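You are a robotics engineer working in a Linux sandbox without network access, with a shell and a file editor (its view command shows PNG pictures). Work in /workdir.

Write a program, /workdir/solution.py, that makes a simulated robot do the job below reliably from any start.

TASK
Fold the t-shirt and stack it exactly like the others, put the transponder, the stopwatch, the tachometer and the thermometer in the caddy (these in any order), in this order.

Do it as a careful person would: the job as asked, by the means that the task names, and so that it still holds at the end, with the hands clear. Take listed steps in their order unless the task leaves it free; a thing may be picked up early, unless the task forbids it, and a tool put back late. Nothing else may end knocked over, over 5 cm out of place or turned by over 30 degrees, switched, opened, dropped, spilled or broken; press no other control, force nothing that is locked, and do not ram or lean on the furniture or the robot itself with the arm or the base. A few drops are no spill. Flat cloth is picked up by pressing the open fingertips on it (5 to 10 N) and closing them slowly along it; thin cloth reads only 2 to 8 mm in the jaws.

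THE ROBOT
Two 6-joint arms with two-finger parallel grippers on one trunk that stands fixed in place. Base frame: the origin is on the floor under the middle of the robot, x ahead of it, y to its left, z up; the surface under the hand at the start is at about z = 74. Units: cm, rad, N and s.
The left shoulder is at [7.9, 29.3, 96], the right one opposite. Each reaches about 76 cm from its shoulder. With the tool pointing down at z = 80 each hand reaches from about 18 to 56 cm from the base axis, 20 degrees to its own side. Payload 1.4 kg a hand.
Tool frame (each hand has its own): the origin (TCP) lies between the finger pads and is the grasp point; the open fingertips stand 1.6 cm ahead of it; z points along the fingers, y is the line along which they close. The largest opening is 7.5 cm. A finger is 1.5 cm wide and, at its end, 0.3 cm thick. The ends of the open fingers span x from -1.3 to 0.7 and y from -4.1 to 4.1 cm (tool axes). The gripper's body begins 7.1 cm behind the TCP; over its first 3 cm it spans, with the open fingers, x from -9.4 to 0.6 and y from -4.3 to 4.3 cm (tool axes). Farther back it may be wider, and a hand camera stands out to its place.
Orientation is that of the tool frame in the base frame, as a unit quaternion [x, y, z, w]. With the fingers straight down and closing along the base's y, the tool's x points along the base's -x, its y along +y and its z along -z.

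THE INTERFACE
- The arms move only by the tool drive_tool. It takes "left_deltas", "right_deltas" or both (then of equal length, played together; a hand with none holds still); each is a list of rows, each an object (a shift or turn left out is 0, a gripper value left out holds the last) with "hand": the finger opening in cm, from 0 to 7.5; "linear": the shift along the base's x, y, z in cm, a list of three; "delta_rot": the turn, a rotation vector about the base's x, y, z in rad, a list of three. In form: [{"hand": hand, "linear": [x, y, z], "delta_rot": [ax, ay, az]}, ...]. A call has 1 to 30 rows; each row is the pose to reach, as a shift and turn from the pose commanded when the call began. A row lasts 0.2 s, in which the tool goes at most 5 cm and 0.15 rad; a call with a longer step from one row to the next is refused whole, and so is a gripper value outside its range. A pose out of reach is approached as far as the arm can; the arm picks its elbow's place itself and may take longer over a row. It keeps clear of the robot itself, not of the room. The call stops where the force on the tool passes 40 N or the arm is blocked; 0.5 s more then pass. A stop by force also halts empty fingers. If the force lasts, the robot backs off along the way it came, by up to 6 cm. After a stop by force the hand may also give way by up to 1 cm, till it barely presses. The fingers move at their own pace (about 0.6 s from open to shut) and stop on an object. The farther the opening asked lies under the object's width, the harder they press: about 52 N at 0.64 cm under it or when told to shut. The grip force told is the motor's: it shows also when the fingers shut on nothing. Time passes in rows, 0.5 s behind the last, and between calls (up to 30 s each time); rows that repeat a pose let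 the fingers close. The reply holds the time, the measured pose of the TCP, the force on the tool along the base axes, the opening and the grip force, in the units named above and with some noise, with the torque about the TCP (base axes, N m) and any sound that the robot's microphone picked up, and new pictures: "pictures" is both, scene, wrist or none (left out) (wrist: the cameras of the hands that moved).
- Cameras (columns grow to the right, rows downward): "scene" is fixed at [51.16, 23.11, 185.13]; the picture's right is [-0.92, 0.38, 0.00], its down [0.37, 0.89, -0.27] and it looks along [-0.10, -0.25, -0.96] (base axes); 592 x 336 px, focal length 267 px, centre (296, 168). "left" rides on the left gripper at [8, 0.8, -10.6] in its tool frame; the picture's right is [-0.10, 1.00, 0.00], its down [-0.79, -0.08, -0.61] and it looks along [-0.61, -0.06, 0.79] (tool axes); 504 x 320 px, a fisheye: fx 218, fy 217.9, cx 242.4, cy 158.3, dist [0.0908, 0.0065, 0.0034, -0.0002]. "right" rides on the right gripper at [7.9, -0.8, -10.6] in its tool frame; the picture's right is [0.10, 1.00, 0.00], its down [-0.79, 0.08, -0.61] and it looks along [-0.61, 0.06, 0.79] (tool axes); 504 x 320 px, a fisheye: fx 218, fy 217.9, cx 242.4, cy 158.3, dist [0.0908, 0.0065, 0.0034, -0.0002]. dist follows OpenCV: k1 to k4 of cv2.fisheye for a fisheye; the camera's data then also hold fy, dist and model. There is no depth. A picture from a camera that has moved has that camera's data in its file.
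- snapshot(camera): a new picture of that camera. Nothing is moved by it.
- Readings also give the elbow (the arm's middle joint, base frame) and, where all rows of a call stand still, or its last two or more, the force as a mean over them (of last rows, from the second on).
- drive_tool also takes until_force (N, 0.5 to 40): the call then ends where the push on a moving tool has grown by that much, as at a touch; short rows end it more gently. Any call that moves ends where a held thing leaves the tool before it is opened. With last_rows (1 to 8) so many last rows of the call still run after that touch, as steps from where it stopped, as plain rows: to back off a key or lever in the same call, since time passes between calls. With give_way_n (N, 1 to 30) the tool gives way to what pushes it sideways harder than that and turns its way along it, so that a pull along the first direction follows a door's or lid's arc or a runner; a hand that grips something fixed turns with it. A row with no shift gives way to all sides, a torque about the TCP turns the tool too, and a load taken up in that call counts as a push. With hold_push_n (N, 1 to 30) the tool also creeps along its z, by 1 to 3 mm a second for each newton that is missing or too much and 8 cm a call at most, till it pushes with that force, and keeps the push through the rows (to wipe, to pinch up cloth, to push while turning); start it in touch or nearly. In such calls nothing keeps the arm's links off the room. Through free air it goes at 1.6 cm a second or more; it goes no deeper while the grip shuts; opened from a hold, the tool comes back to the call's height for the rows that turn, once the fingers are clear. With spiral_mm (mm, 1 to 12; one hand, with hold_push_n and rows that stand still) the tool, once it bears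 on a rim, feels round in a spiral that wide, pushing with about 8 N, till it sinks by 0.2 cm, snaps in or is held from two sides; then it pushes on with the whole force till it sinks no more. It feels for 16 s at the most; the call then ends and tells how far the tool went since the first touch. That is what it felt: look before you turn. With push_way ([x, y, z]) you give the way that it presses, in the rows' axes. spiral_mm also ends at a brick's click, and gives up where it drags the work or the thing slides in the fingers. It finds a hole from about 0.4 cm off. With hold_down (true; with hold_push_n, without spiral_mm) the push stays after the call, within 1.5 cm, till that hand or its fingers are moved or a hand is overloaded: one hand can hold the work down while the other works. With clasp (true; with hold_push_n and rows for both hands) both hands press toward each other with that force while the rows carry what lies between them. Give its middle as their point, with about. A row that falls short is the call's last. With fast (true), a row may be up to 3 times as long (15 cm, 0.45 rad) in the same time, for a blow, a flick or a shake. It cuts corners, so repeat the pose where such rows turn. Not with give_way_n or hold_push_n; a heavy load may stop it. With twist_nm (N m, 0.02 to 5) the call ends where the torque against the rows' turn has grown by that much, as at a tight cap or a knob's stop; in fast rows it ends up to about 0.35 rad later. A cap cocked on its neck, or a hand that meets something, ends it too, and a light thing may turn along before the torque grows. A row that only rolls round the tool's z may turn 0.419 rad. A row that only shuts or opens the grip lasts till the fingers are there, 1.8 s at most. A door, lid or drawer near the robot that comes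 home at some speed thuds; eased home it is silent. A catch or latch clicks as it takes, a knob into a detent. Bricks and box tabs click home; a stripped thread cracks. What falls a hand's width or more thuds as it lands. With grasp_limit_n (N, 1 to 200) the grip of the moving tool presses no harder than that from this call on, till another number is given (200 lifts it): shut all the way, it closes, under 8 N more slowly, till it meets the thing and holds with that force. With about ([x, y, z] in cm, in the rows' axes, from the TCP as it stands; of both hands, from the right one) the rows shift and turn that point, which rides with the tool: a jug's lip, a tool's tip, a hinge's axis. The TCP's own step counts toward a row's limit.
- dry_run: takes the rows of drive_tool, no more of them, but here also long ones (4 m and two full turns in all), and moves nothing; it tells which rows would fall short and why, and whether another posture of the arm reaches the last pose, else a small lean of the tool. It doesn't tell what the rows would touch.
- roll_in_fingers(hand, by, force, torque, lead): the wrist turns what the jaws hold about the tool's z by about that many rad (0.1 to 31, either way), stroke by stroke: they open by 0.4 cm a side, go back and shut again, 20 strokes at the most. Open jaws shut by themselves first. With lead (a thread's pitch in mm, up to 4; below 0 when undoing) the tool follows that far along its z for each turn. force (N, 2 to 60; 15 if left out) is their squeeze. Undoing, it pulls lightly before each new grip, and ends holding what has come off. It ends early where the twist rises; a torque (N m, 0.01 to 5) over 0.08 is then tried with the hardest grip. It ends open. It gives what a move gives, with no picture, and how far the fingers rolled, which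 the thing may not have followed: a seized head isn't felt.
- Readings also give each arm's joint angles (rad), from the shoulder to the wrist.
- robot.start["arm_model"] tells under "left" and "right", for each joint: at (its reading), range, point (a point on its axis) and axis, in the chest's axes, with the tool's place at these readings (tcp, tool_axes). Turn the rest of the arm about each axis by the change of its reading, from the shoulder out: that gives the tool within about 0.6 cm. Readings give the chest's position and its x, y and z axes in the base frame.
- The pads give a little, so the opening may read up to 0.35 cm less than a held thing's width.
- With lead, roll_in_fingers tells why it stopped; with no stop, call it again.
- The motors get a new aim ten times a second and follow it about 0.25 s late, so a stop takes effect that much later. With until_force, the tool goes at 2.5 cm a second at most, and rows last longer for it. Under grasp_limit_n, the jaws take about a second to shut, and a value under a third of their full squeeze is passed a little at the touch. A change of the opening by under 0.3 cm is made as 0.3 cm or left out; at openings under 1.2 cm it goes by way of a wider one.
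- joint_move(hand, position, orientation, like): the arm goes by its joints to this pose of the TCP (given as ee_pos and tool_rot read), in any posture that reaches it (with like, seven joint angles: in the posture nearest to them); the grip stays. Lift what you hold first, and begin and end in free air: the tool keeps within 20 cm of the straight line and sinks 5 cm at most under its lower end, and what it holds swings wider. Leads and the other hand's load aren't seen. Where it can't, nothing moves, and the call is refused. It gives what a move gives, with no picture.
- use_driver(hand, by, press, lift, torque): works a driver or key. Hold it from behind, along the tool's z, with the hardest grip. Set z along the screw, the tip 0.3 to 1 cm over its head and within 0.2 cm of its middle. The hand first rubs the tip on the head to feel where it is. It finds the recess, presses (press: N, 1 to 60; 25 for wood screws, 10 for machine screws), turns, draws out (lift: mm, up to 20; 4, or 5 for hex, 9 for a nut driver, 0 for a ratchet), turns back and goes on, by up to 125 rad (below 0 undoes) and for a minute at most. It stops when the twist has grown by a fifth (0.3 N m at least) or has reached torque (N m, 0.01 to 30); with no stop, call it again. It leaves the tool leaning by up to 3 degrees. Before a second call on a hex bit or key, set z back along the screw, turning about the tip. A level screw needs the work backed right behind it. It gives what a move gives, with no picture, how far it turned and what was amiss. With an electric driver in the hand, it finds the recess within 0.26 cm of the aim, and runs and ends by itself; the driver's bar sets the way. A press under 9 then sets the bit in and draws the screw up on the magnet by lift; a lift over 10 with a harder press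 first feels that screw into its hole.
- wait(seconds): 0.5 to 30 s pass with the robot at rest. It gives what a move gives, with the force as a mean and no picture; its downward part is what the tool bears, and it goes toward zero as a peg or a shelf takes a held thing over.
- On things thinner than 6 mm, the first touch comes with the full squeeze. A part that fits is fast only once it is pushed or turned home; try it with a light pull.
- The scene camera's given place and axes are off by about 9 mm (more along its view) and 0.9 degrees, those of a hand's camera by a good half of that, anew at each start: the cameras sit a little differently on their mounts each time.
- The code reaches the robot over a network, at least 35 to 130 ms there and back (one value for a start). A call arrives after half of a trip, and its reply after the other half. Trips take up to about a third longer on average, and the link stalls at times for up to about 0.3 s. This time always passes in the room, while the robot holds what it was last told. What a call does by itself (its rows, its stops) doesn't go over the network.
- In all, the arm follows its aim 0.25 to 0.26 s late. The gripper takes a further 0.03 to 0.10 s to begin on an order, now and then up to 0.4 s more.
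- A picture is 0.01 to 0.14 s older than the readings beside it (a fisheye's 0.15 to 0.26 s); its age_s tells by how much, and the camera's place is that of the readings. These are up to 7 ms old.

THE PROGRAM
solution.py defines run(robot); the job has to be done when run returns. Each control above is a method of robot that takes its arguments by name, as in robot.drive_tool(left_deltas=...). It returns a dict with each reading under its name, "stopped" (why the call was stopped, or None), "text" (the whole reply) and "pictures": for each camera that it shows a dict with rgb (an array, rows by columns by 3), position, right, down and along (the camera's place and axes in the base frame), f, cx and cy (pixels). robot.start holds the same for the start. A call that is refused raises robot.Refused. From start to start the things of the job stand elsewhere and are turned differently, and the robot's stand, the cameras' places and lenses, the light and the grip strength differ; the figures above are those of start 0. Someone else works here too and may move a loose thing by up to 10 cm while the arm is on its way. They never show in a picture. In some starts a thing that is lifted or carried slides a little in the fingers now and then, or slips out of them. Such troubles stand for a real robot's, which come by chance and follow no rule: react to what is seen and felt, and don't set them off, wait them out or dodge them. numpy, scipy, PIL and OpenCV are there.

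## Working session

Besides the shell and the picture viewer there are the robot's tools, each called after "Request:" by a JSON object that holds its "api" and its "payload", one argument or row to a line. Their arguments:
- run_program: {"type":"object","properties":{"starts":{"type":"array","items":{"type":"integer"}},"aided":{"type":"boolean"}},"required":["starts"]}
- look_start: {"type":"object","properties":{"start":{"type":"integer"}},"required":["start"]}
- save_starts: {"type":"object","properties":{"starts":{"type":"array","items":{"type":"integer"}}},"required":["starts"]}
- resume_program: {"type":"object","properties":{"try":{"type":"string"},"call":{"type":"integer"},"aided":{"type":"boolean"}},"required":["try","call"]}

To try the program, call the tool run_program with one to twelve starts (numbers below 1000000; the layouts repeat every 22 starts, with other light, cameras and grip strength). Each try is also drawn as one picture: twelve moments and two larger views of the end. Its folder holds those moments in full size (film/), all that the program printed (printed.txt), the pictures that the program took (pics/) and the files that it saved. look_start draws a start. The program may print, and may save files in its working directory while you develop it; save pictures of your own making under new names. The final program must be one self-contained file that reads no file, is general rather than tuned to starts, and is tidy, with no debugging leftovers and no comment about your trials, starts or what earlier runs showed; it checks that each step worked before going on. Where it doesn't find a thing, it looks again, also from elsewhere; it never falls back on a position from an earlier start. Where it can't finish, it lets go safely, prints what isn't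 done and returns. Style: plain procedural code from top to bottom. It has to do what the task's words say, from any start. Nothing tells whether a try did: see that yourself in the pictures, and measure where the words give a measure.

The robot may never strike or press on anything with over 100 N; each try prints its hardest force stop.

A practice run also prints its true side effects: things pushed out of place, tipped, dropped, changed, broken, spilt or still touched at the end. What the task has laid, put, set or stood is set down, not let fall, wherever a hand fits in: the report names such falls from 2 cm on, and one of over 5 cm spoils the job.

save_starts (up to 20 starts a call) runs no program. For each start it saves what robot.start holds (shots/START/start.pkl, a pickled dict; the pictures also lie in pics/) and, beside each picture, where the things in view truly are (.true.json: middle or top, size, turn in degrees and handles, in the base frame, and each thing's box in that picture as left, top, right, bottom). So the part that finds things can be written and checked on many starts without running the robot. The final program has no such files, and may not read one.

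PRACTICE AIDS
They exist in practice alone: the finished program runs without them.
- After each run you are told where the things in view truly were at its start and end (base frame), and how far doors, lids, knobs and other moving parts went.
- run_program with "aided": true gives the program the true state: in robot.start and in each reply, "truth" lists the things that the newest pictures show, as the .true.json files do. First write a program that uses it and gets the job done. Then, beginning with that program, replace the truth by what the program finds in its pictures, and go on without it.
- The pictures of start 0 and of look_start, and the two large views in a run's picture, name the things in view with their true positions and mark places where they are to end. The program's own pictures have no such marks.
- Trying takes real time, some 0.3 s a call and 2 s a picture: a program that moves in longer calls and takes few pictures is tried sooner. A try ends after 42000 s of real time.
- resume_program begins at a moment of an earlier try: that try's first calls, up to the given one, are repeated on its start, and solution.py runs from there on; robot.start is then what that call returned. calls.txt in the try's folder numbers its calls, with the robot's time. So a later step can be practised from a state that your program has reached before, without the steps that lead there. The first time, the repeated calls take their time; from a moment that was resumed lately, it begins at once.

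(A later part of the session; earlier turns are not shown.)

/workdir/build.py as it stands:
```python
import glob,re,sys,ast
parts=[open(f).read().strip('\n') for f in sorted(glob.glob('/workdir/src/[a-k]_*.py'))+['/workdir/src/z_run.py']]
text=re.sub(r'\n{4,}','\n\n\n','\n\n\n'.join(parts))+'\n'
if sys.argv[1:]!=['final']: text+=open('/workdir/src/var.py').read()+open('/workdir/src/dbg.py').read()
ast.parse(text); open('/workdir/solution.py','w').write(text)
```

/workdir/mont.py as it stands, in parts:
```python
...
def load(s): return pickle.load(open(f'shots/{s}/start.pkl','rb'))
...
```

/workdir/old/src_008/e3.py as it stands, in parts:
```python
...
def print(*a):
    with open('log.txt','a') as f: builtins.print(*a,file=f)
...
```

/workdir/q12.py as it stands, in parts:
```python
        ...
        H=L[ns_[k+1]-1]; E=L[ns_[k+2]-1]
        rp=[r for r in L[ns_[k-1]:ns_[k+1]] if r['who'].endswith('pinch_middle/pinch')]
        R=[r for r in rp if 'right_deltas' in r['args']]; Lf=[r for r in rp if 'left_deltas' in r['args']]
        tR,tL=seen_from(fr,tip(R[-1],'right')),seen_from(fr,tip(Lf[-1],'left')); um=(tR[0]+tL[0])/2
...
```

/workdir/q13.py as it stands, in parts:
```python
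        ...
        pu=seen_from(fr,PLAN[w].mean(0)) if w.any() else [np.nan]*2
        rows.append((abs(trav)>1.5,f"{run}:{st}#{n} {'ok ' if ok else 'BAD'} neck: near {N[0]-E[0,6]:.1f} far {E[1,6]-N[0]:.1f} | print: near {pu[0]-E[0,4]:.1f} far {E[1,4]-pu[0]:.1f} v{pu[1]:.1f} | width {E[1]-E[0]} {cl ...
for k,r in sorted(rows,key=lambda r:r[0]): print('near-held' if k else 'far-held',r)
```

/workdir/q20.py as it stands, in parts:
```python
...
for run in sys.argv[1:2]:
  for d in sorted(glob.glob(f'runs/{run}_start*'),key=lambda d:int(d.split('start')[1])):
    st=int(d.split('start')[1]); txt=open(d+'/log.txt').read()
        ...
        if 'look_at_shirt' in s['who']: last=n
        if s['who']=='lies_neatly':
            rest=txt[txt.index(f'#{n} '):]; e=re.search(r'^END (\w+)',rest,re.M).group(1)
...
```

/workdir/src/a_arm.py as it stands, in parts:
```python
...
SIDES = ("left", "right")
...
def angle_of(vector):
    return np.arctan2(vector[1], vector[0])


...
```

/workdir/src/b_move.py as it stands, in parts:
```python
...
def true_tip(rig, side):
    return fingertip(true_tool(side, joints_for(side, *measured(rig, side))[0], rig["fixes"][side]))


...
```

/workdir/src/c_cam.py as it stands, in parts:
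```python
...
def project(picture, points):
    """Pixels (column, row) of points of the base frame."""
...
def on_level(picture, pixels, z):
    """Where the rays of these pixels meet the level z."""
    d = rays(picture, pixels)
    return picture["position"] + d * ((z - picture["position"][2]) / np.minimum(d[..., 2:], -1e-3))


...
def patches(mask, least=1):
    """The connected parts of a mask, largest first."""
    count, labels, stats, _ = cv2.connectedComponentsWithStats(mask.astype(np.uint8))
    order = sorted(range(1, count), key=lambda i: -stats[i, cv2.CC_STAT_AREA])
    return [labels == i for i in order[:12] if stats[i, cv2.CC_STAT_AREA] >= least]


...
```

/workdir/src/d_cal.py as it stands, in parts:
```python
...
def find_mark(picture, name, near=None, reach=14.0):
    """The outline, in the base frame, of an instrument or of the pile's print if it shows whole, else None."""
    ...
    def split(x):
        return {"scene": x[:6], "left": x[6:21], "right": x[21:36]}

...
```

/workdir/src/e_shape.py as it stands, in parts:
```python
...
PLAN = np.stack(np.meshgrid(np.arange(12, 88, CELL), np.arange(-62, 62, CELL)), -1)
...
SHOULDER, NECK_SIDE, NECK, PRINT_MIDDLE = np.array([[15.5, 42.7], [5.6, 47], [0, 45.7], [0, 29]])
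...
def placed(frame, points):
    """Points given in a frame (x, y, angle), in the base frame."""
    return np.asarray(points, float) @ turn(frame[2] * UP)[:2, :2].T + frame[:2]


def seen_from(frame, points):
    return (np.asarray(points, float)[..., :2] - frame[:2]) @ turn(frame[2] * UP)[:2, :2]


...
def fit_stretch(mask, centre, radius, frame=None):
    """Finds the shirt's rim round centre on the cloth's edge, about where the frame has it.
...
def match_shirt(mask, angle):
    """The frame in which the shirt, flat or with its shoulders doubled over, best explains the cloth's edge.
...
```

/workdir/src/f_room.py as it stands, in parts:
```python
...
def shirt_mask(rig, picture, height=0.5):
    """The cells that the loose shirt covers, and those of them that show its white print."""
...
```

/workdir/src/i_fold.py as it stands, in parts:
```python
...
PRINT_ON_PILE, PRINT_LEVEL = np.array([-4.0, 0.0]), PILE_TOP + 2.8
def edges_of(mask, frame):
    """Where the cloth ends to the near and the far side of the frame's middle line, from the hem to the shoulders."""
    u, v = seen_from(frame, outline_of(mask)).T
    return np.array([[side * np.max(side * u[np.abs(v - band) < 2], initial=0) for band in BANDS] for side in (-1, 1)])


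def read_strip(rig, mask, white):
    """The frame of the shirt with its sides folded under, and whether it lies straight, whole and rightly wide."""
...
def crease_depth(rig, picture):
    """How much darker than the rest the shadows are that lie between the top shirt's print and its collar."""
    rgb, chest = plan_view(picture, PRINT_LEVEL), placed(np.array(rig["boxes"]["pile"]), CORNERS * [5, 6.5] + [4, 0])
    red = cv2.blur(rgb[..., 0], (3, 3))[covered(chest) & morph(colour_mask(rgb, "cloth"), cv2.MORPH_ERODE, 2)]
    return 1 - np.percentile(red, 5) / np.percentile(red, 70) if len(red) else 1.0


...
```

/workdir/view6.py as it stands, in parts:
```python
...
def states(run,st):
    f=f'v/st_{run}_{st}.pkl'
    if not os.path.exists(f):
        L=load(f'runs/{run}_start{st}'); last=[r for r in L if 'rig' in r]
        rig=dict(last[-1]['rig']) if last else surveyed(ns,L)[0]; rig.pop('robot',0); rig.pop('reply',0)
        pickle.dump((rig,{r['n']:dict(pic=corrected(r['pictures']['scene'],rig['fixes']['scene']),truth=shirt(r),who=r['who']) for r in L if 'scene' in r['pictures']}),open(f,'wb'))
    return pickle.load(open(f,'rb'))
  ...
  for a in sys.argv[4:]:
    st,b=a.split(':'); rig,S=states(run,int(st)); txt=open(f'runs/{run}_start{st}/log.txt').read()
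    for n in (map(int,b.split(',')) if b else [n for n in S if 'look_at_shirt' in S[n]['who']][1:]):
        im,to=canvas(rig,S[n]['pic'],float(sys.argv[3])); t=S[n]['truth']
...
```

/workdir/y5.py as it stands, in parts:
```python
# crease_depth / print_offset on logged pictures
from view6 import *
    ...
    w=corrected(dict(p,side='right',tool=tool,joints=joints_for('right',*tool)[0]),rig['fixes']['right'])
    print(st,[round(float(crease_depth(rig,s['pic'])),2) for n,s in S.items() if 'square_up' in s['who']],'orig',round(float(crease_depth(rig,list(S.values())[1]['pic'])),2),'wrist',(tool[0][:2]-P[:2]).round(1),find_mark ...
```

View /workdir/v/s.png

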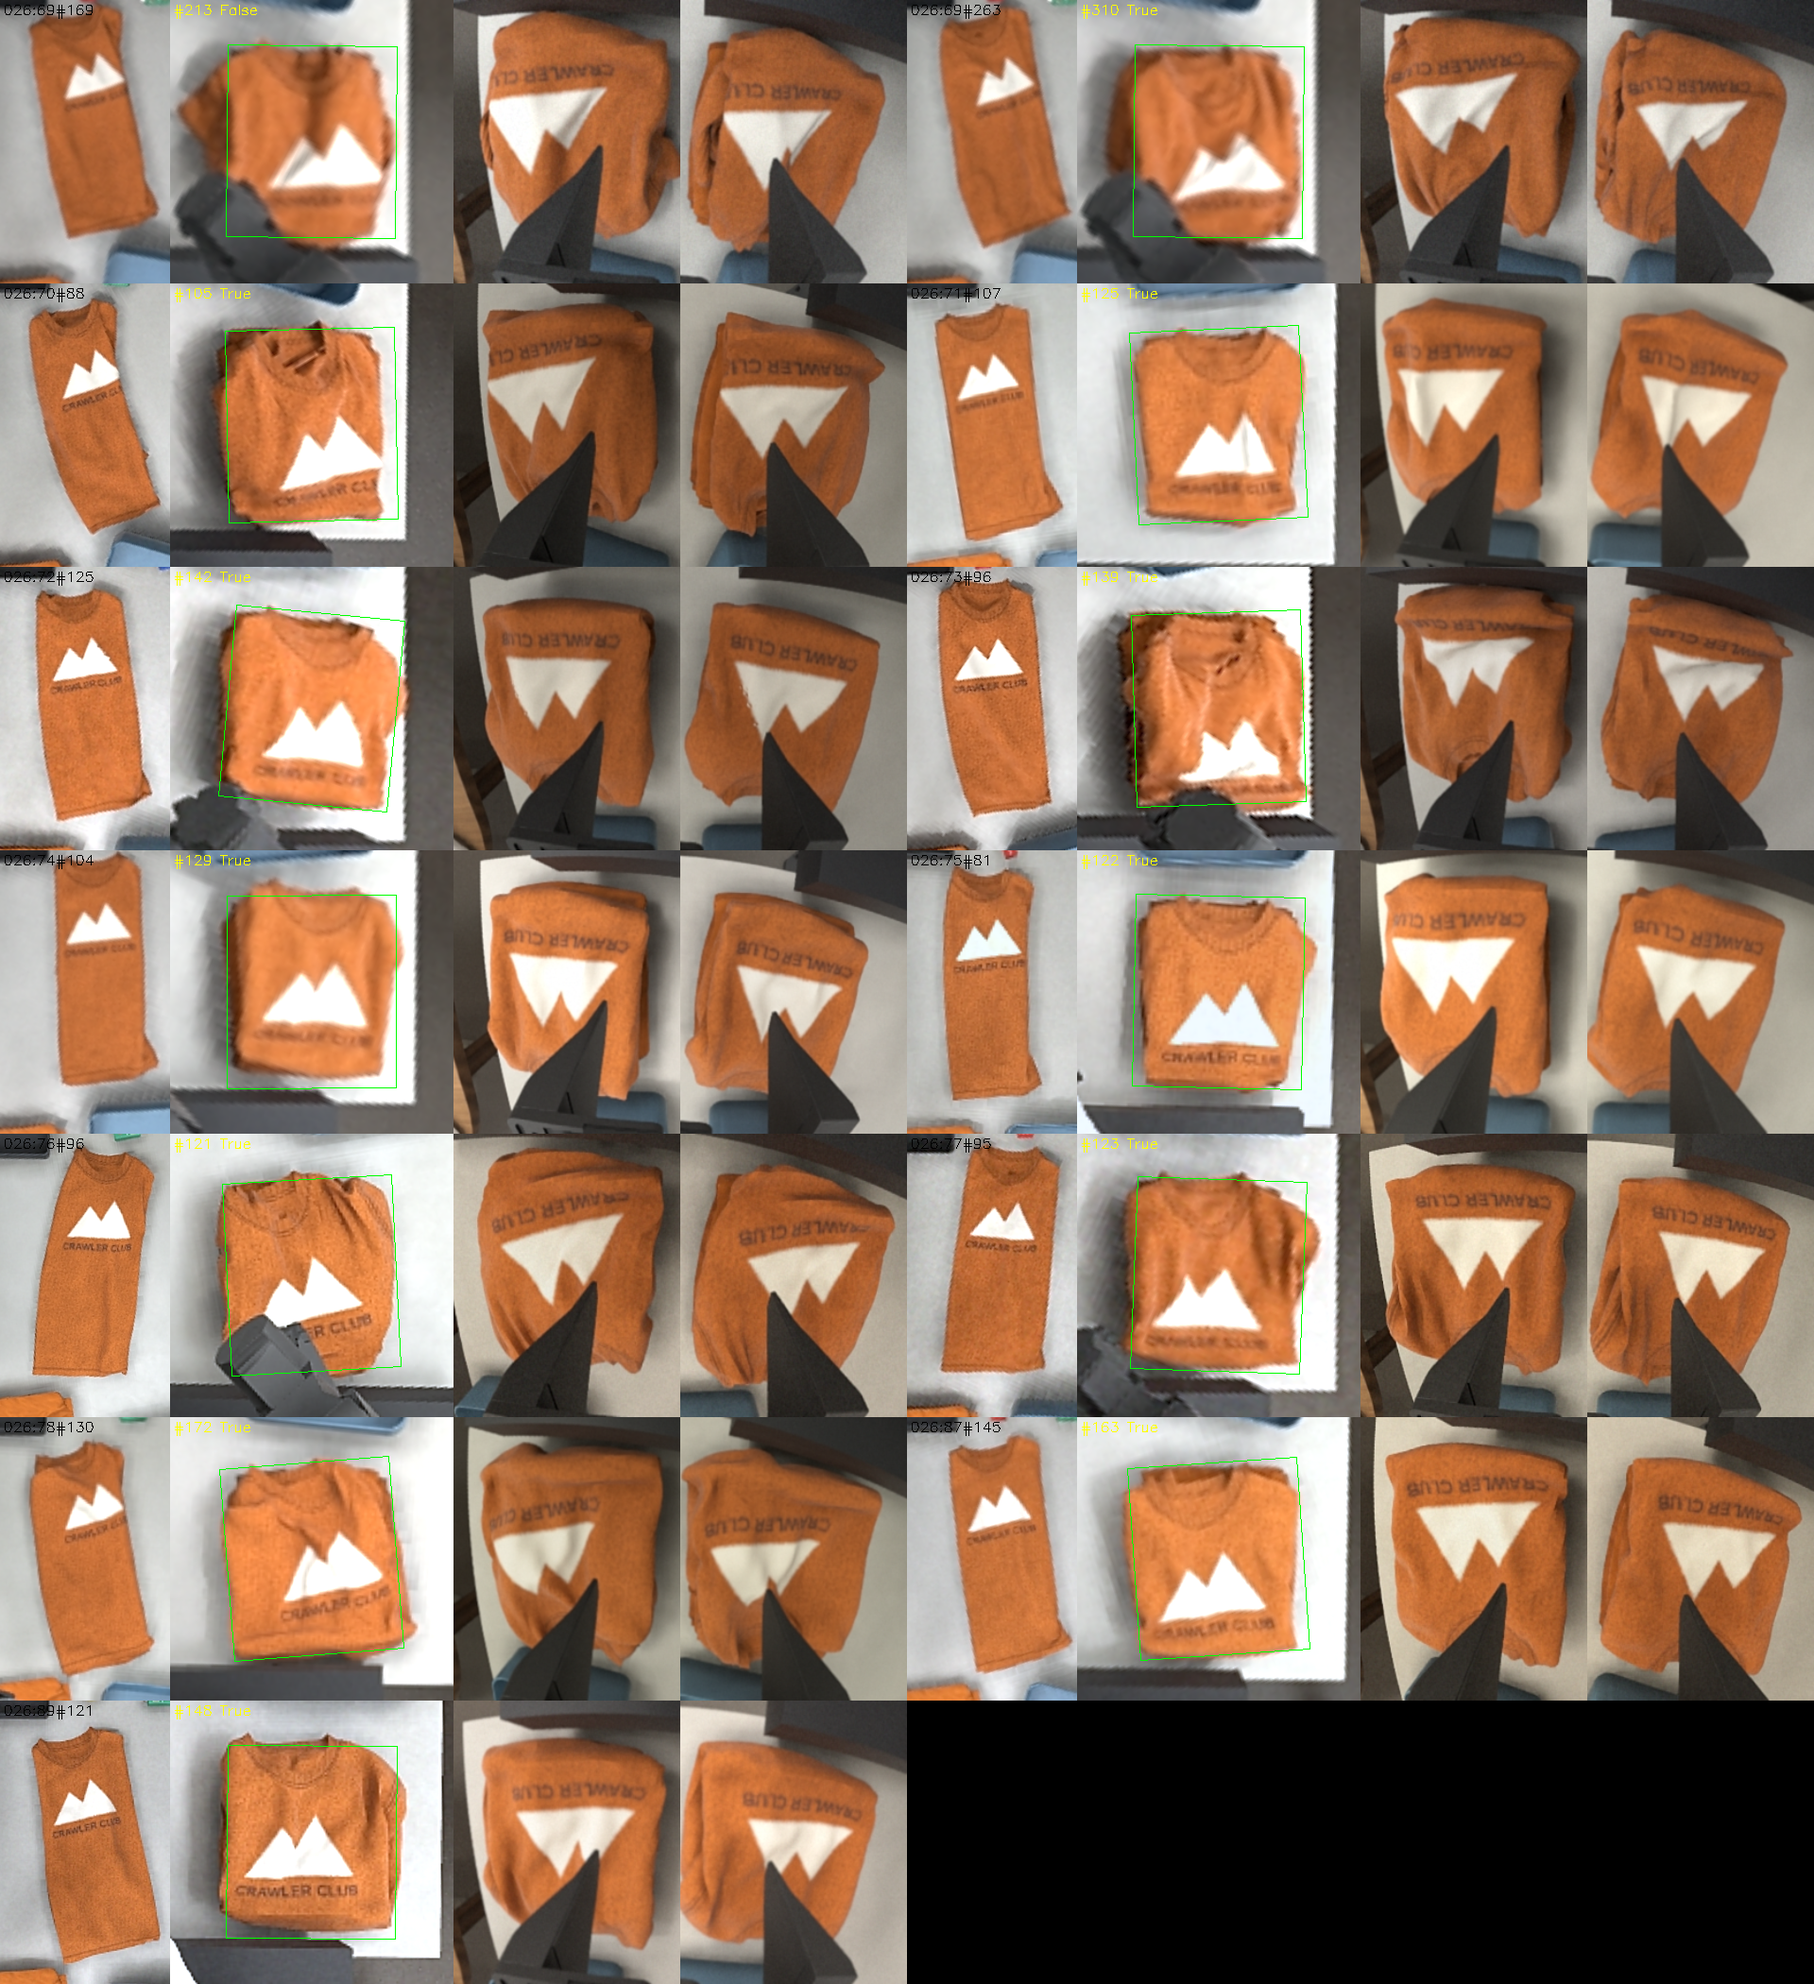

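```bash
cd /workdir && export OMP_NUM_THREADS=1 && cat > y6.py <<'E'
# per stacking: flat shirt before the fold, strip, pinches, hanging, result
from view6 import *
import glob
NECK26={69:(40.3,-28.9,30.1,-32.8,-89),70:(41.8,-39.3,30.1,-42.8,-89),71:(48.6,-32.9,37.8,-32,-87),72:(42.1,-37.3,32,-37.2,-94),73:(40.7,-30.9,29.8,-32.5,-89),74:(41.7,-43.2,29,-42.2,-88),75:(41.7,-33.5,31.1,-33,-91),76:(40.7,-14.2,30.6,-21,-87),77:(41.7,-38,29.7,-39.5,-91),78:(40.8,-28.9,30.1,-33.9,-85),87:(40.3,-36.7,30.7,-40.3,-86),89:(41.6,-36.8,28.9,-39.6,-89)}
def ppose(pts):
    m=cv2.moments(cv2.convexHull(np.asarray(pts,np.float32))); return np.array([m['m10']/m['m00'],m['m01']/m['m00'],0.5*np.arctan2(2*m['mu11'],m['mu20']-m['mu02'])])
def whitepose(white,frame):
    p=patches(white&(np.linalg.norm(PLAN-placed(frame,PRINT_MIDDLE),axis=2)<10))
    return ppose(seen_from(frame,PLAN[p[0]])) if p else np.full(3,np.nan)
out=[]
for run in sys.argv[1:]:
  for d in sorted(glob.glob(f'runs/{run}_start*'),key=lambda d:int(d.split('start')[1])):
    st=int(d.split('start')[1]); txt=open(d+'/log.txt').read()
    if 'JUTS' not in txt: continue
    rig,S=states(run,st); rig=dict(rig); P=np.array(rig['boxes']['pile']); L=load(d,False); looks=[]
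    def tips(r): return {s:true_tip(dict(rig,reply=r),s) for s in SIDES}
    ends=[n for n,s in S.items() if s['who'] in('lies_neatly','square_up')]
    for n,s in S.items():
        if 'look_at_shirt' in s['who']: looks.append(n)
        if n in ends:
            m,w=shirt_mask(rig,S[looks[-1]]['pic'],1.2); fr,_=read_strip(rig,m,w); E=edges_of(m,fr); sp=whitepose(w,fr)
            loc,mis=fit_stretch(m,NECK,8,rig['place']); sn=(seen_from(fr,placed(loc,NECK))-NECK)[0]
            m0,w0=shirt_mask(rig,S[looks[-2]]['pic'],.5)
            fp=[r for r in L[looks[-2]:looks[-1]] if r['who'].endswith('/pinch')][-1]; t=tips(fp)
            gl=np.array([*t['right'][:2],angle_of(t['left']-t['right'])-np.pi/2]); f0=match_shirt(m0,rig['place'][2])[0]
            pp=patches(w0)[0]; flat=ppose(seen_from(gl,PLAN[pp])); l0=fit_stretch(m0,NECK,10.5,f0)[0]; fn_=seen_from(gl,placed(l0,NECK))[0]
            seg=L[looks[-1]:n]; pin=[r for r in seg if r['who'].endswith('pinch_middle/pinch')]
            pr=seen_from(fr,tips([r for r in pin if 'right_deltas' in r['args']][-1])['right']); pl=seen_from(fr,tips(pin[-1])['left'])
            g=[r for r in seg if r['who']=='stack_strip/glide']; h=tips(g[-2]); hl,hr=seen_from(P,h['left']),seen_from(P,h['right'])
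            o=None
            for k in [n]+[k for k in S if k>n and 'print_offset' in S[k]['who']][:1]:
                if o is None: o=find_mark(S[k]['pic'],'print',P); pic=S[k]['pic']
            if o is not None:
                q=seen_from(P,on_level(pic,project(pic,np.insert(o,2,78,axis=1)),PRINT_LEVEL)); q=ppose(q[:,::-1]*[-1,1]); q[0]*=-1
            else: q=np.full(3,np.nan)
            rest=txt[txt.index(f'#{n} '):]; e=re.search(r'^END.*',rest,re.M).group(0); nk=np.nan
            if 'N[' in e:
                N=np.array(re.search(r'N\[(.*?)\]',e).group(1).split(),float); T=re.findall(r'\(\[([-\d.]+), ([-\d.]+), 77.1\], ([-\d.]+)',e)
                if T: T=np.array(T[0],float); nk=seen_from(np.array([T[0],T[1],np.radians(T[2]+90)]),N)[1]
            elif n==ends[-1] and run=='026': v=NECK26[st]; nk=seen_from(np.array([v[2],v[3],np.radians(v[4]+90)]),np.array(v[:2]))[1]
            part=txt[txt.index(f'#{looks[-1]} '):txt.index(f'#{n} ')]; b=re.findall(r'^BULGE \[0, -?1\] \[ *([-\d.]+)',part,re.M)[:2] or (re.findall(r'^BULGES \[(.*)\]',part,re.M) or ['nan nan nan'])[0].split()[::2]
            row=dict(id=f'{run}:{st}#{n}',flatP=flat[0],flatA=np.degrees(flat[2]),flatN=fn_,stripP=sp[0],stripA=np.degrees(sp[2]),stripN=sn,wid=(E[1]-E[0])[3],ban=(E.mean(0)[[0,-1]].mean()-E.mean(0)[3]),dv=pl[1]-pr[1],vm=(pl[1]+pr[1])/2,dz=h['left'][2]-h['right'][2],hy=(hl[1]+hr[1])/2,dx=hl[0]-hr[0],span=hl[1]-hr[1]-np.linalg.norm(pl-pr),py=q[0],px=q[1],pA=np.degrees(q[2]),neck=nk,jl=float(b[0]),jr=float(b[1]),cre=10*crease_depth(rig,s['pic']))
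            if not out: print(*[f'{k:>6}' if k!='id' else ' '*11 for k in row])
            out.append(row); print(*[f'{v:6.1f}' if k!='id' else f'{v:11}' for k,v in row.items()])
pickle.dump(out,open('v/y6.pkl','wb'))
E
python y6.py 025 026 2>&1 | tail -40
```

```text
             flatP  flatA  flatN stripP stripA stripN    wid    ban     dv     vm     dz     hy     dx   span     py     px     pA   neck     jl     jr    cre
025:57#116    -8.8    7.7   -9.7   -1.1    9.6   -0.7   18.5    0.6   -1.1   23.5   -0.5   -0.1   -0.1    0.4    2.2   -2.7   12.9    4.2    0.3    0.6    1.4
025:58#160    -6.4   12.1   -7.6    0.1    8.8    0.1   20.1    0.5   -1.3   23.3   -0.6   -0.2   -0.2   -0.5    0.5   -2.8   -3.3    0.4    4.9    0.8    1.9
025:58#256    -6.6   10.1   -7.7    0.2   10.6   -0.0   20.1    0.2   -1.4   23.4   -0.5   -0.3    0.1    0.3    0.9   -2.8    0.7    1.1    1.1    1.8    1.4
025:59#162    -7.8    6.7   -7.3   -0.7    8.7    0.6   18.5    1.1   -0.8   23.4   -0.4   -0.3   -0.1    0.1   -0.6   -3.8    4.6    1.8   -0.2    0.1    2.0
025:60#159    -4.3    6.2   -7.8    1.5    8.0    0.8   18.2    1.0   -1.3   23.5   -0.4   -0.4    0.2    0.1   -1.6   -2.5   12.3    2.5    1.4    0.5    2.5
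025:61#140    -6.6    3.9   -7.7    0.1    5.5    0.5   18.2    0.4   -1.2   23.2   -0.6    0.1   -0.5   -1.1   -0.2   -2.4    3.3    1.4   -0.2    0.3    1.5
025:62#148    -6.0    2.6   -6.9    0.1    9.0   -0.0   18.8    0.4   -1.1   23.5    0.5   -0.4   -0.1    0.2    nan    nan    nan    0.4   -0.5    0.4    2.8
025:63#231    -6.8    2.8   -7.1    1.1    3.2    0.6   20.4    0.5   -1.1   23.3    0.1   -0.5    0.1   -0.3   -1.3   -2.8   -1.0   -1.7    0.4    1.9    2.0
025:64#174    -5.8    3.9   -7.4    1.8   11.8    1.0   17.6    0.8   -0.9   23.4   -0.9   -0.4    0.2   -0.7   -1.4   -0.8    5.2    1.4   -0.7    1.2    1.6
025:65#243    -6.7    9.2   -7.8    2.0   18.2    0.3   18.9    1.3   -1.1   23.3   -0.3    0.0    0.0   -1.9   -2.3   -4.6   13.4    1.4    2.0    0.0    3.3
025:66#145    -5.0    4.0   -8.4   -0.4    9.3   -1.1   19.9    0.4   -1.1   23.3   -0.2   -0.2   -0.1   -0.0    0.5   -3.3    7.9    1.2    1.3    0.9    1.9
025:67#144    -5.7    2.9   -6.9    0.1    5.9   -0.0   18.2    0.8   -0.9   23.3   -0.7   -0.2   -0.1    0.4    nan    nan    nan    2.1    0.5    1.4    1.4
025:67#208    -5.4    1.4   -7.3    0.7    3.2    0.7   18.3    0.6   -1.1   23.4   -0.5   -0.2   -0.3   -0.1    nan    nan    nan    1.2    0.5    0.8    2.3
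025:67#290    -5.6    1.7   -7.7    0.6    5.4    0.8   17.5    0.9   -1.3   23.1    0.1   -0.3   -0.3    0.4    nan    nan    nan    0.0    0.2    0.8    2.8
025:67#385    -7.5    7.4   -7.6   -0.6    2.4    0.2   18.5    1.3   -1.0   23.4    0.2   -0.3    0.2    0.1    nan    nan    nan   -0.4    0.2    1.3    2.3
025:67#494    -7.4    4.8   -7.4    0.1    6.9   -0.2   19.3    0.4   -1.0   23.3   -0.8   -0.3   -0.3   -0.2    nan    nan    nan    2.2    1.0    3.0    1.4
025:68#137    -7.8    5.0   -7.7    0.4    4.2    0.5   20.2    1.0   -0.9   23.6   -0.3   -0.3   -0.1    0.1   -0.0   -2.0    8.2    0.4    1.0    0.5    1.4
026:69#213    -6.6    4.9   -7.5    2.3   12.5    0.8   18.8    0.7   -1.5   23.3    0.4   -0.5    0.1   -0.3   -1.1   -3.8   10.3    nan    4.5    0.6    4.0
026:69#310    -5.2    8.3   -7.8    2.4   17.2    0.1   19.9    0.4   -0.4   24.0   -0.3   -0.2   -0.1    0.3   -1.1   -3.8   10.3    3.7    1.9    2.4    1.7
026:70#105    -3.2   -0.2   -6.8    2.1   20.2    1.3   17.7    1.6   -0.5   23.8   -1.2    0.0    0.1    0.2    nan    nan    nan    3.3    1.3    0.2    2.7
026:71#125    -6.8    8.7   -8.0   -0.2   12.6   -0.7   18.4    0.8   -0.6   23.3    0.3   -0.4   -0.5   -0.4   -0.9   -3.4    8.6   -1.5   -0.8    0.6    1.5
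026:72#142    -3.8   -0.1   -7.4    0.2    7.7   -0.5   20.2    0.5   -1.4   23.6   -0.1   -0.6    0.1   -0.2   -1.1   -3.5    7.0    0.6    0.7    1.3    1.4
026:73#139    -6.6    1.1   -7.3   -0.2    4.5    0.0   20.4    0.6   -1.3   23.5   -0.6   -0.3    0.2    0.6   -1.1   -6.1    9.3    1.4    2.1    0.2    2.2
026:74#129    -8.0    4.5   -8.0   -0.2    6.5   -0.6   17.9    0.6   -1.4   23.3   -0.3   -0.3   -0.1    0.5   -0.6   -1.1    2.6   -1.4   -0.1    2.1    1.0
026:75#122    -6.5    1.6   -7.8    0.3    9.4    0.4   17.5    1.2   -1.2   23.5   -0.2   -0.5    0.0    0.0   -1.1   -3.7    2.6   -0.3   -0.2    2.0    1.4
026:76#121    -6.7    5.6   -8.0    0.5   15.0    0.2   20.1    0.6   -0.3   23.2   -0.1   -0.4    0.3    0.9    1.0   -2.7   19.0    6.3    2.1    0.2    2.1
026:77#123    -6.9    4.3   -7.5   -0.4    8.2   -0.6   20.2    0.2   -1.0   23.4   -0.2   -0.3   -0.5    0.4    1.4   -3.7    1.1    1.7    1.6    1.5    2.7
026:78#172    -3.4    6.1   -7.5    2.8   13.9   -0.5   19.9    1.0   -1.2   23.4   -0.4   -0.5   -0.1    0.8   -2.4   -1.5   11.8    4.0    0.8    1.9    2.1
026:87#163    -6.1    2.1   -7.7   -0.2   11.6   -0.4   19.0    0.7   -0.9   23.6   -0.3    0.4   -0.3   -1.8    1.2   -4.1    8.9    2.9    1.1    0.3    1.2
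026:89#148    -6.6    6.3   -8.0   -0.4   12.6   -1.7   20.5    0.2   -1.0   23.3   -0.4   -0.3   -0.1    0.5    1.6   -1.4    7.8    2.6    2.0    2.0    1.6
```

```bash
cd /workdir; ls; wc -l src/*.py; cat build.sh
```

```text
build.py
build.sh
cal1.py
cal2.py
cal3.py
cal4.py
cal5.py
cal6.py
ds.py
ds2.py
e1.py
e2.py
ed1.py
ed2.py
ed3.py
ed4.py
ed5.py
ed6.py
ed7.py
ev.py
exp_dry.py
fake.py
fitballs.py
fitballs2.py
g2.py
gapchk.py
lay.py
lg.sh
mont.py
mt.py
n1.py
n10.py
n11.py
n12.py
n13.py
n14.py
n15.py
n16.py
n17.py
n2.py
n3.py
n4.py
n5.py
n6.py
n7.py
n8.py
n9.py
old
ortho.py
pics
pinchstat.py
q1.py
q10.py
q11.py
q12.py
q13.py
q14.py
q15.py
q16.py
q17.py
q18.py
q19.py
q2.py
q20.py
q3.py
q4.py
q5.py
q6.py
q7.py
q8.py
q9.py
r1.py
rd.py
replay.py
res.py
rod.py
runs
seq.py
sheet.py
shots
si.py
solution.py
src
st.py
start0
sub.py
summ.py
sv.py
sv2.py
t10.py
t4.py
t5.py
t6.py
t7.py
t8.py
t9.py
tpl.py
v
view1.py
view2.py
view3.py
view4.py
view5.py
view6.py
view7.py
view8.py
view9.py
x1.py
x2.py
x3.py
y1.py
y2.py
y3.py
y4.py
y5.py
y6.py
z1.py
z10.py
z11.py
z12.py
z13.py
z2.py
z3.py
z4.py
z5.py
z6.py
z7.py
z8.py
z9.py
  166 src/a_arm.py
  251 src/b_move.py
  105 src/c_cam.py
  116 src/d_cal.py
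   75 src/dbg.py
  127 src/e_shape.py
  147 src/f_room.py
  123 src/g_pinch.py
  269 src/h_spread.py
  197 src/i_fold.py
  235 src/k_items.py
   11 src/var.py
   19 src/z_run.py
 1841 total
python3 /workdir/build.py $1
```

```bash
cd /workdir; cat src/i_fold.py
```

```text
# ---------------------------------------------------------------- folding and stacking the shirt

STACKINGS, LAYS = 8, 80
BANDS = np.arange(5, 42, 6)
CREASE = {"left": 23.1, "right": 23.9}
PILE_EDGES = np.array([12.2, 10.75])
# The way of the fingertips' middle over the pile, and where the top shirt's print is to lie then.
ONTO_PILE = [(11.5, -0.8, 28), (12.5, -0.8, 24), (6, -0.7, 20.5), (-3.3, -0.4, 10), (-8, -0.2, 5.5), (-9.8, -0.1, 2.8)]
PRINT_ON_PILE, PRINT_LEVEL = np.array([-4.0, 0.0]), PILE_TOP + 2.8


def edges_of(mask, frame):
    """Where the cloth ends to the near and the far side of the frame's middle line, from the hem to the shoulders."""
    u, v = seen_from(frame, outline_of(mask)).T
    return np.array([[side * np.max(side * u[np.abs(v - band) < 2], initial=0) for band in BANDS] for side in (-1, 1)])


def read_strip(rig, mask, white):
    """The frame of the shirt with its sides folded under, and whether it lies straight, whole and rightly wide."""
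    local, misfit = fit_stretch(mask, NECK, 8, rig["place"])
    slope, foot = np.polyfit(BANDS, edges_of(mask, rig["place"]).mean(0), 1)
    frame = np.append(placed(rig["place"], [foot, 0]), rig["place"][2] - np.arctan(slope))
    off = seen_from(frame, placed(local, NECK)) - NECK
    frame[:2] = placed(frame, [0, off[1]])
    (u, v), halves = seen_from(frame, outline_of(mask)).T, np.abs(edges_of(mask, frame))
    return frame, (misfit < 0.32 and abs(off[0]) < 1.7 and np.abs(u).max() < 12.5 and halves.min() > 7 and v.min() < 2
                   and np.percentile(v, 8) < 3 and 8.6 < halves[:, 3:].mean() < 11.3 and area_of(white) > 46)


def next_lay(rig, mask, white, done, angle, strip=None):
    """The lay that brings the shirt on best, or None if it has to be opened from one corner."""
    frame, score = match_shirt(mask, angle) if strip is None else (strip, 1)
    area, lay = area_of(mask), None
    face_up = area_of(white & (np.linalg.norm(PLAN - placed(frame, PRINT_MIDDLE), axis=2) < 9)) > 8
    in_vain = min(done[::-1].index(name) for name in ("open", "fold") if name in done)
    most = 9 if in_vain < 6 else 7.8 - 0.7 * in_vain
    if (area > 1280 or area > 950 and (score > 0.58 or angle is not None)
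            or area > 650 and (score == 1 or fit_stretch(mask, NECK, 12)[1] < NECK_SEEN)):
        lay = choose_lay(rig, [lay for lay in lays_by_shape(rig, mask, frame, face_up, done)
                               if strip is None or lay["name"] == "side" and lay["over"]], most)
    if not lay and area > 650 and done[-1] != "guess" and in_vain < 6:
        lay = choose_lay(rig, lays_by_corners(rig, mask), most)
    return lay


def fold_sides(rig):
    """Spreads the shirt, and lays it face up with its sides folded under. Gives the mask and frame of that strip."""
    done, angle = ["open"], None
    while rig["lays left"]:
        rig["lays left"] -= 1
        mask, white = look_at_shirt(rig, 1.2 if done[-1] == "fold" else 0.5)
        strip, neat = read_strip(rig, mask, white) if done[-1] == "fold" else (None, False)
        if neat:
            return mask, strip
        lay = next_lay(rig, mask, white, done, angle, strip)
        if lay and pinch(rig, lay["spots"], lay["plan"], SHEET):
            name, angle = (lay["name"], lay["angle"]) if lay_anew(rig, lay) else ("open", None)
            done.append(name)
        elif not lay and (holder := pick_up_corner(rig, mask, done[1:][-5:].count("open") % 3)):
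            open_up(rig, holder)
            done, angle = done + ["open"], None
    raise GivenUp("the shirt could not be spread and folded")


def pinch_middle(rig, mask, frame):
    """Pinches up a ridge across the strip at both its edges; the right hand goes first and leans aside for the left."""
    spots = {s: (at_height(placed(frame, [edge + SIGN[s] * LAYERS["bite"], CREASE[s]]), TOUCH_LEVEL),
                 frame[2] + np.pi / 2) for s, edge in zip(SIDES, edges_of(mask, frame)[:, 3])}
    poses = {s: arranged(rig, {s: (spots[s][0], tool_axes(frame[2], 0.45 * (s == "left")))}, even=7, square=2)[0][s]
             for s in SIDES}
    aside = arranged(dict(rig, aim=poses), {"right": (spots["right"][0] + 2 * UP, poses["right"][1])}, caution=0.5)[0]
    plan = {s: poses[s][1] for s in SIDES}
    return (pinch(rig, {"right": spots["right"]}, plan, LAYERS)
            and drive(rig, stage({"right": aimed(rig, "right", aside["right"])}))
            and pinch(rig, {"left": spots["left"]}, plan, LAYERS))


def stack_strip(rig, mask, frame):
    """Lifts the strip at its middle, so that it hangs in two, and trails it onto the pile. True if it did."""
    def both(middle, z, share):
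        return {s: (at_height(placed([*middle, frame[2] + share * twist], [-SIGN[s] * span / 2, 0]), z),
                    tool_axes(frame[2] + share * twist, 0.1 + 0.25 * SIGN[s])) for s in SIDES}

    pile = np.array(rig["boxes"]["pile"])
    twist = wrapped(pile[2] - np.pi / 2 - frame[2])
    if pinch_middle(rig, mask, frame):
        tips = np.array([true_tip(rig, s)[:2] for s in SIDES])
        span, above, beside = np.linalg.norm(tips[0] - tips[1]) + 1.0, tips.mean(0), placed(pile, [10, 14])
        carry = [both(above, TABLE + 10, 0.05), both(above, TABLE + 27, 0.15), both(above, PILE_TOP + 28, 0.35),
                 both((above + beside) / 2, PILE_TOP + 30, 0.65), both(beside, PILE_TOP + 30, 0.95)]
        lay = [both(np.maximum(placed(pile, place), [NEAREST_X - 0.7, -np.inf]), PILE_TOP + height, 1)
               for *place, height in ONTO_PILE]
        if glide(rig, carry + lay[:1], (2.5, 3.5, 3, 3.5, 3.5, 2.5)) and glide(rig, lay[1:], (1.5, 2, 2.5, 2, 1.2)):
            let_go(rig, {s: 4.5 * SIGN[s] * level(pile[2] + np.pi / 2) for s in SIDES}, 2.4)
            return True
    put_down(rig)
    return False


def look_along_edge(rig, side):
    """A picture from above the pile's left (1) or right (-1) edge."""
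    pile = np.array(rig["boxes"]["pile"])
    above = within_reach("right", at_height(placed(pile, [-2.5, 0.8 + side * PILE_EDGES[1]]), PILE_TOP + 16),
                         tool_axes(pile[2], -0.25))
    withdraw(rig, {"left": parked(rig, "left"), "right": aimed(rig, "right", above)}, {"right": 7.5})
    return take_picture(rig, "right")


def bulge(rig, picture, way):
    """How far the cloth juts out that way beyond the pile's edge, and how far ahead of the pile's middle it does."""
    pile = np.array(rig["boxes"]["pile"])
    cloth = colour_mask(plan_view(picture, PILE_TOP + 1), "cloth") & covered(placed(pile, CORNERS * (PILE_EDGES + 7)))
    for patch in patches(morph(cloth, cv2.MORPH_OPEN, 2))[:1]:
        outline = seen_from(pile, outline_of(patch))
        beyond = outline @ way - PILE_EDGES @ np.abs(way)
        return beyond.max(), np.median(outline[beyond > beyond.max() - 0.6, 0])
    return np.inf, 0


def brush_in(rig, side, jut, ahead):
    """Strokes a bulge at the pile's side in and up, with both open fingers."""
    pile = np.array(rig["boxes"]["pile"])
    way = [(jut + 2.2, 9), (jut + 2.2, -1), (1.6, -0.3), (-0.6, 1), (2, 1), (3.5, 9)]
    points = [at_height(placed(pile, [np.clip(ahead, -5, 6), side * (PILE_EDGES[1] + out)]), PILE_TOP + up)
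              for out, up in way]
    stages = way_through(rig, [{"right": held(point, pile[2] + side * np.pi / 2)} for point in points],
                         (4.8, 2.5, 1.2, 1, 1.5, 4))
    drive(rig, stage(hands={"right": 5.5}), *stages[:4])
    drive(rig, *stages[4:])


def square_up(rig):
    """Strokes in what bulges out at the pile's sides. Gives how far the cloth then juts out on the left and right."""
    for rounds_left in (3, 2, 1, 0):
        bulges = {side: bulge(rig, look_along_edge(rig, side), [0, side]) for side in (1, -1)}
        sides = [side for side in bulges if 1.4 < bulges[side][0] < 4.5]
        if not (rounds_left and sides):
            break
        for side in sides:
            brush_in(rig, side, *bulges[side])
    return [jut for jut, _ in bulges.values()]


def crease_depth(rig, picture):
    """How much darker than the rest the shadows are that lie between the top shirt's print and its collar."""
    rgb, chest = plan_view(picture, PRINT_LEVEL), placed(np.array(rig["boxes"]["pile"]), CORNERS * [5, 6.5] + [4, 0])
    red = cv2.blur(rgb[..., 0], (3, 3))[covered(chest) & morph(colour_mask(rgb, "cloth"), cv2.MORPH_ERODE, 2)]
    return 1 - np.percentile(red, 5) / np.percentile(red, 70) if len(red) else 1.0


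def print_offset(rig, picture):
    """How far the top shirt's print lies from its place; where the picture hides it, it is sought from elsewhere."""
    pile = np.array(rig["boxes"]["pile"])
    views = [("scene", parked(rig, "right")), ("right", pose_at("right", at_height(pile, TABLE + 29), 0))]
    while (outline := find_mark(picture, "print", pile)) is None:
        if not views:
            return np.full(2, np.inf)
        camera, pose = views.pop(0)
        withdraw(rig, {"right": pose})
        picture = take_picture(rig, camera)
    pixels = project(picture, np.insert(outline, 2, TABLE + MARK_HEIGHT["print"], axis=1))
    return seen_from(pile, hull_centre(on_level(picture, pixels, PRINT_LEVEL)[:, :2])) - PRINT_ON_PILE


def lies_neatly(rig, deepest_crease):
    """Squares up the top shirt. True if it is then smooth, nothing juts out and its print lies like the others'."""
    left, right = square_up(rig)
    overview(rig)
    picture = take_picture(rig, "scene")
    return (max(left, right, bulge(rig, picture, [1, 0])[0]) < 2.2 and left + right < 3.2
            and crease_depth(rig, picture) < deepest_crease and np.all(np.abs(print_offset(rig, picture)) < [3.3, 3]))


def take_off_pile(rig):
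    """The right hand lifts the shirt off the pile again, and it is opened on the table. True if it got hold of it."""
    pile = np.array(rig["boxes"]["pile"])
    for place in ([6, -4], [0, 0], [0, 6], [-3, -6], [7, 5]):
        spots = {"right": (at_height(placed(pile, place), PILE_TOP + 0.6), pile[2] + np.pi / 2)}
        if pinch(rig, spots, plan_pinch(rig, spots, SHEET)[0], SHEET):
            drive(rig, stage({"right": pose_at("right", at_height(placed(pile, [6, 3]), PILE_TOP + 44))}, step=4))
            open_up(rig, "right")
            return True
    return False


def fold_shirt(rig):
    """Folds and stacks the shirt, and begins anew where that has not come out neatly."""
    rig["place"] = best_place(rig)
    for attempt in range(STACKINGS):
        if stack_strip(rig, *fold_sides(rig)):
            if lies_neatly(rig, 0.3 + 0.05 * attempt):
                return
            if attempt == STACKINGS - 1 or not take_off_pile(rig):
                break
    raise GivenUp("the shirt is not neatly folded on the pile")
```

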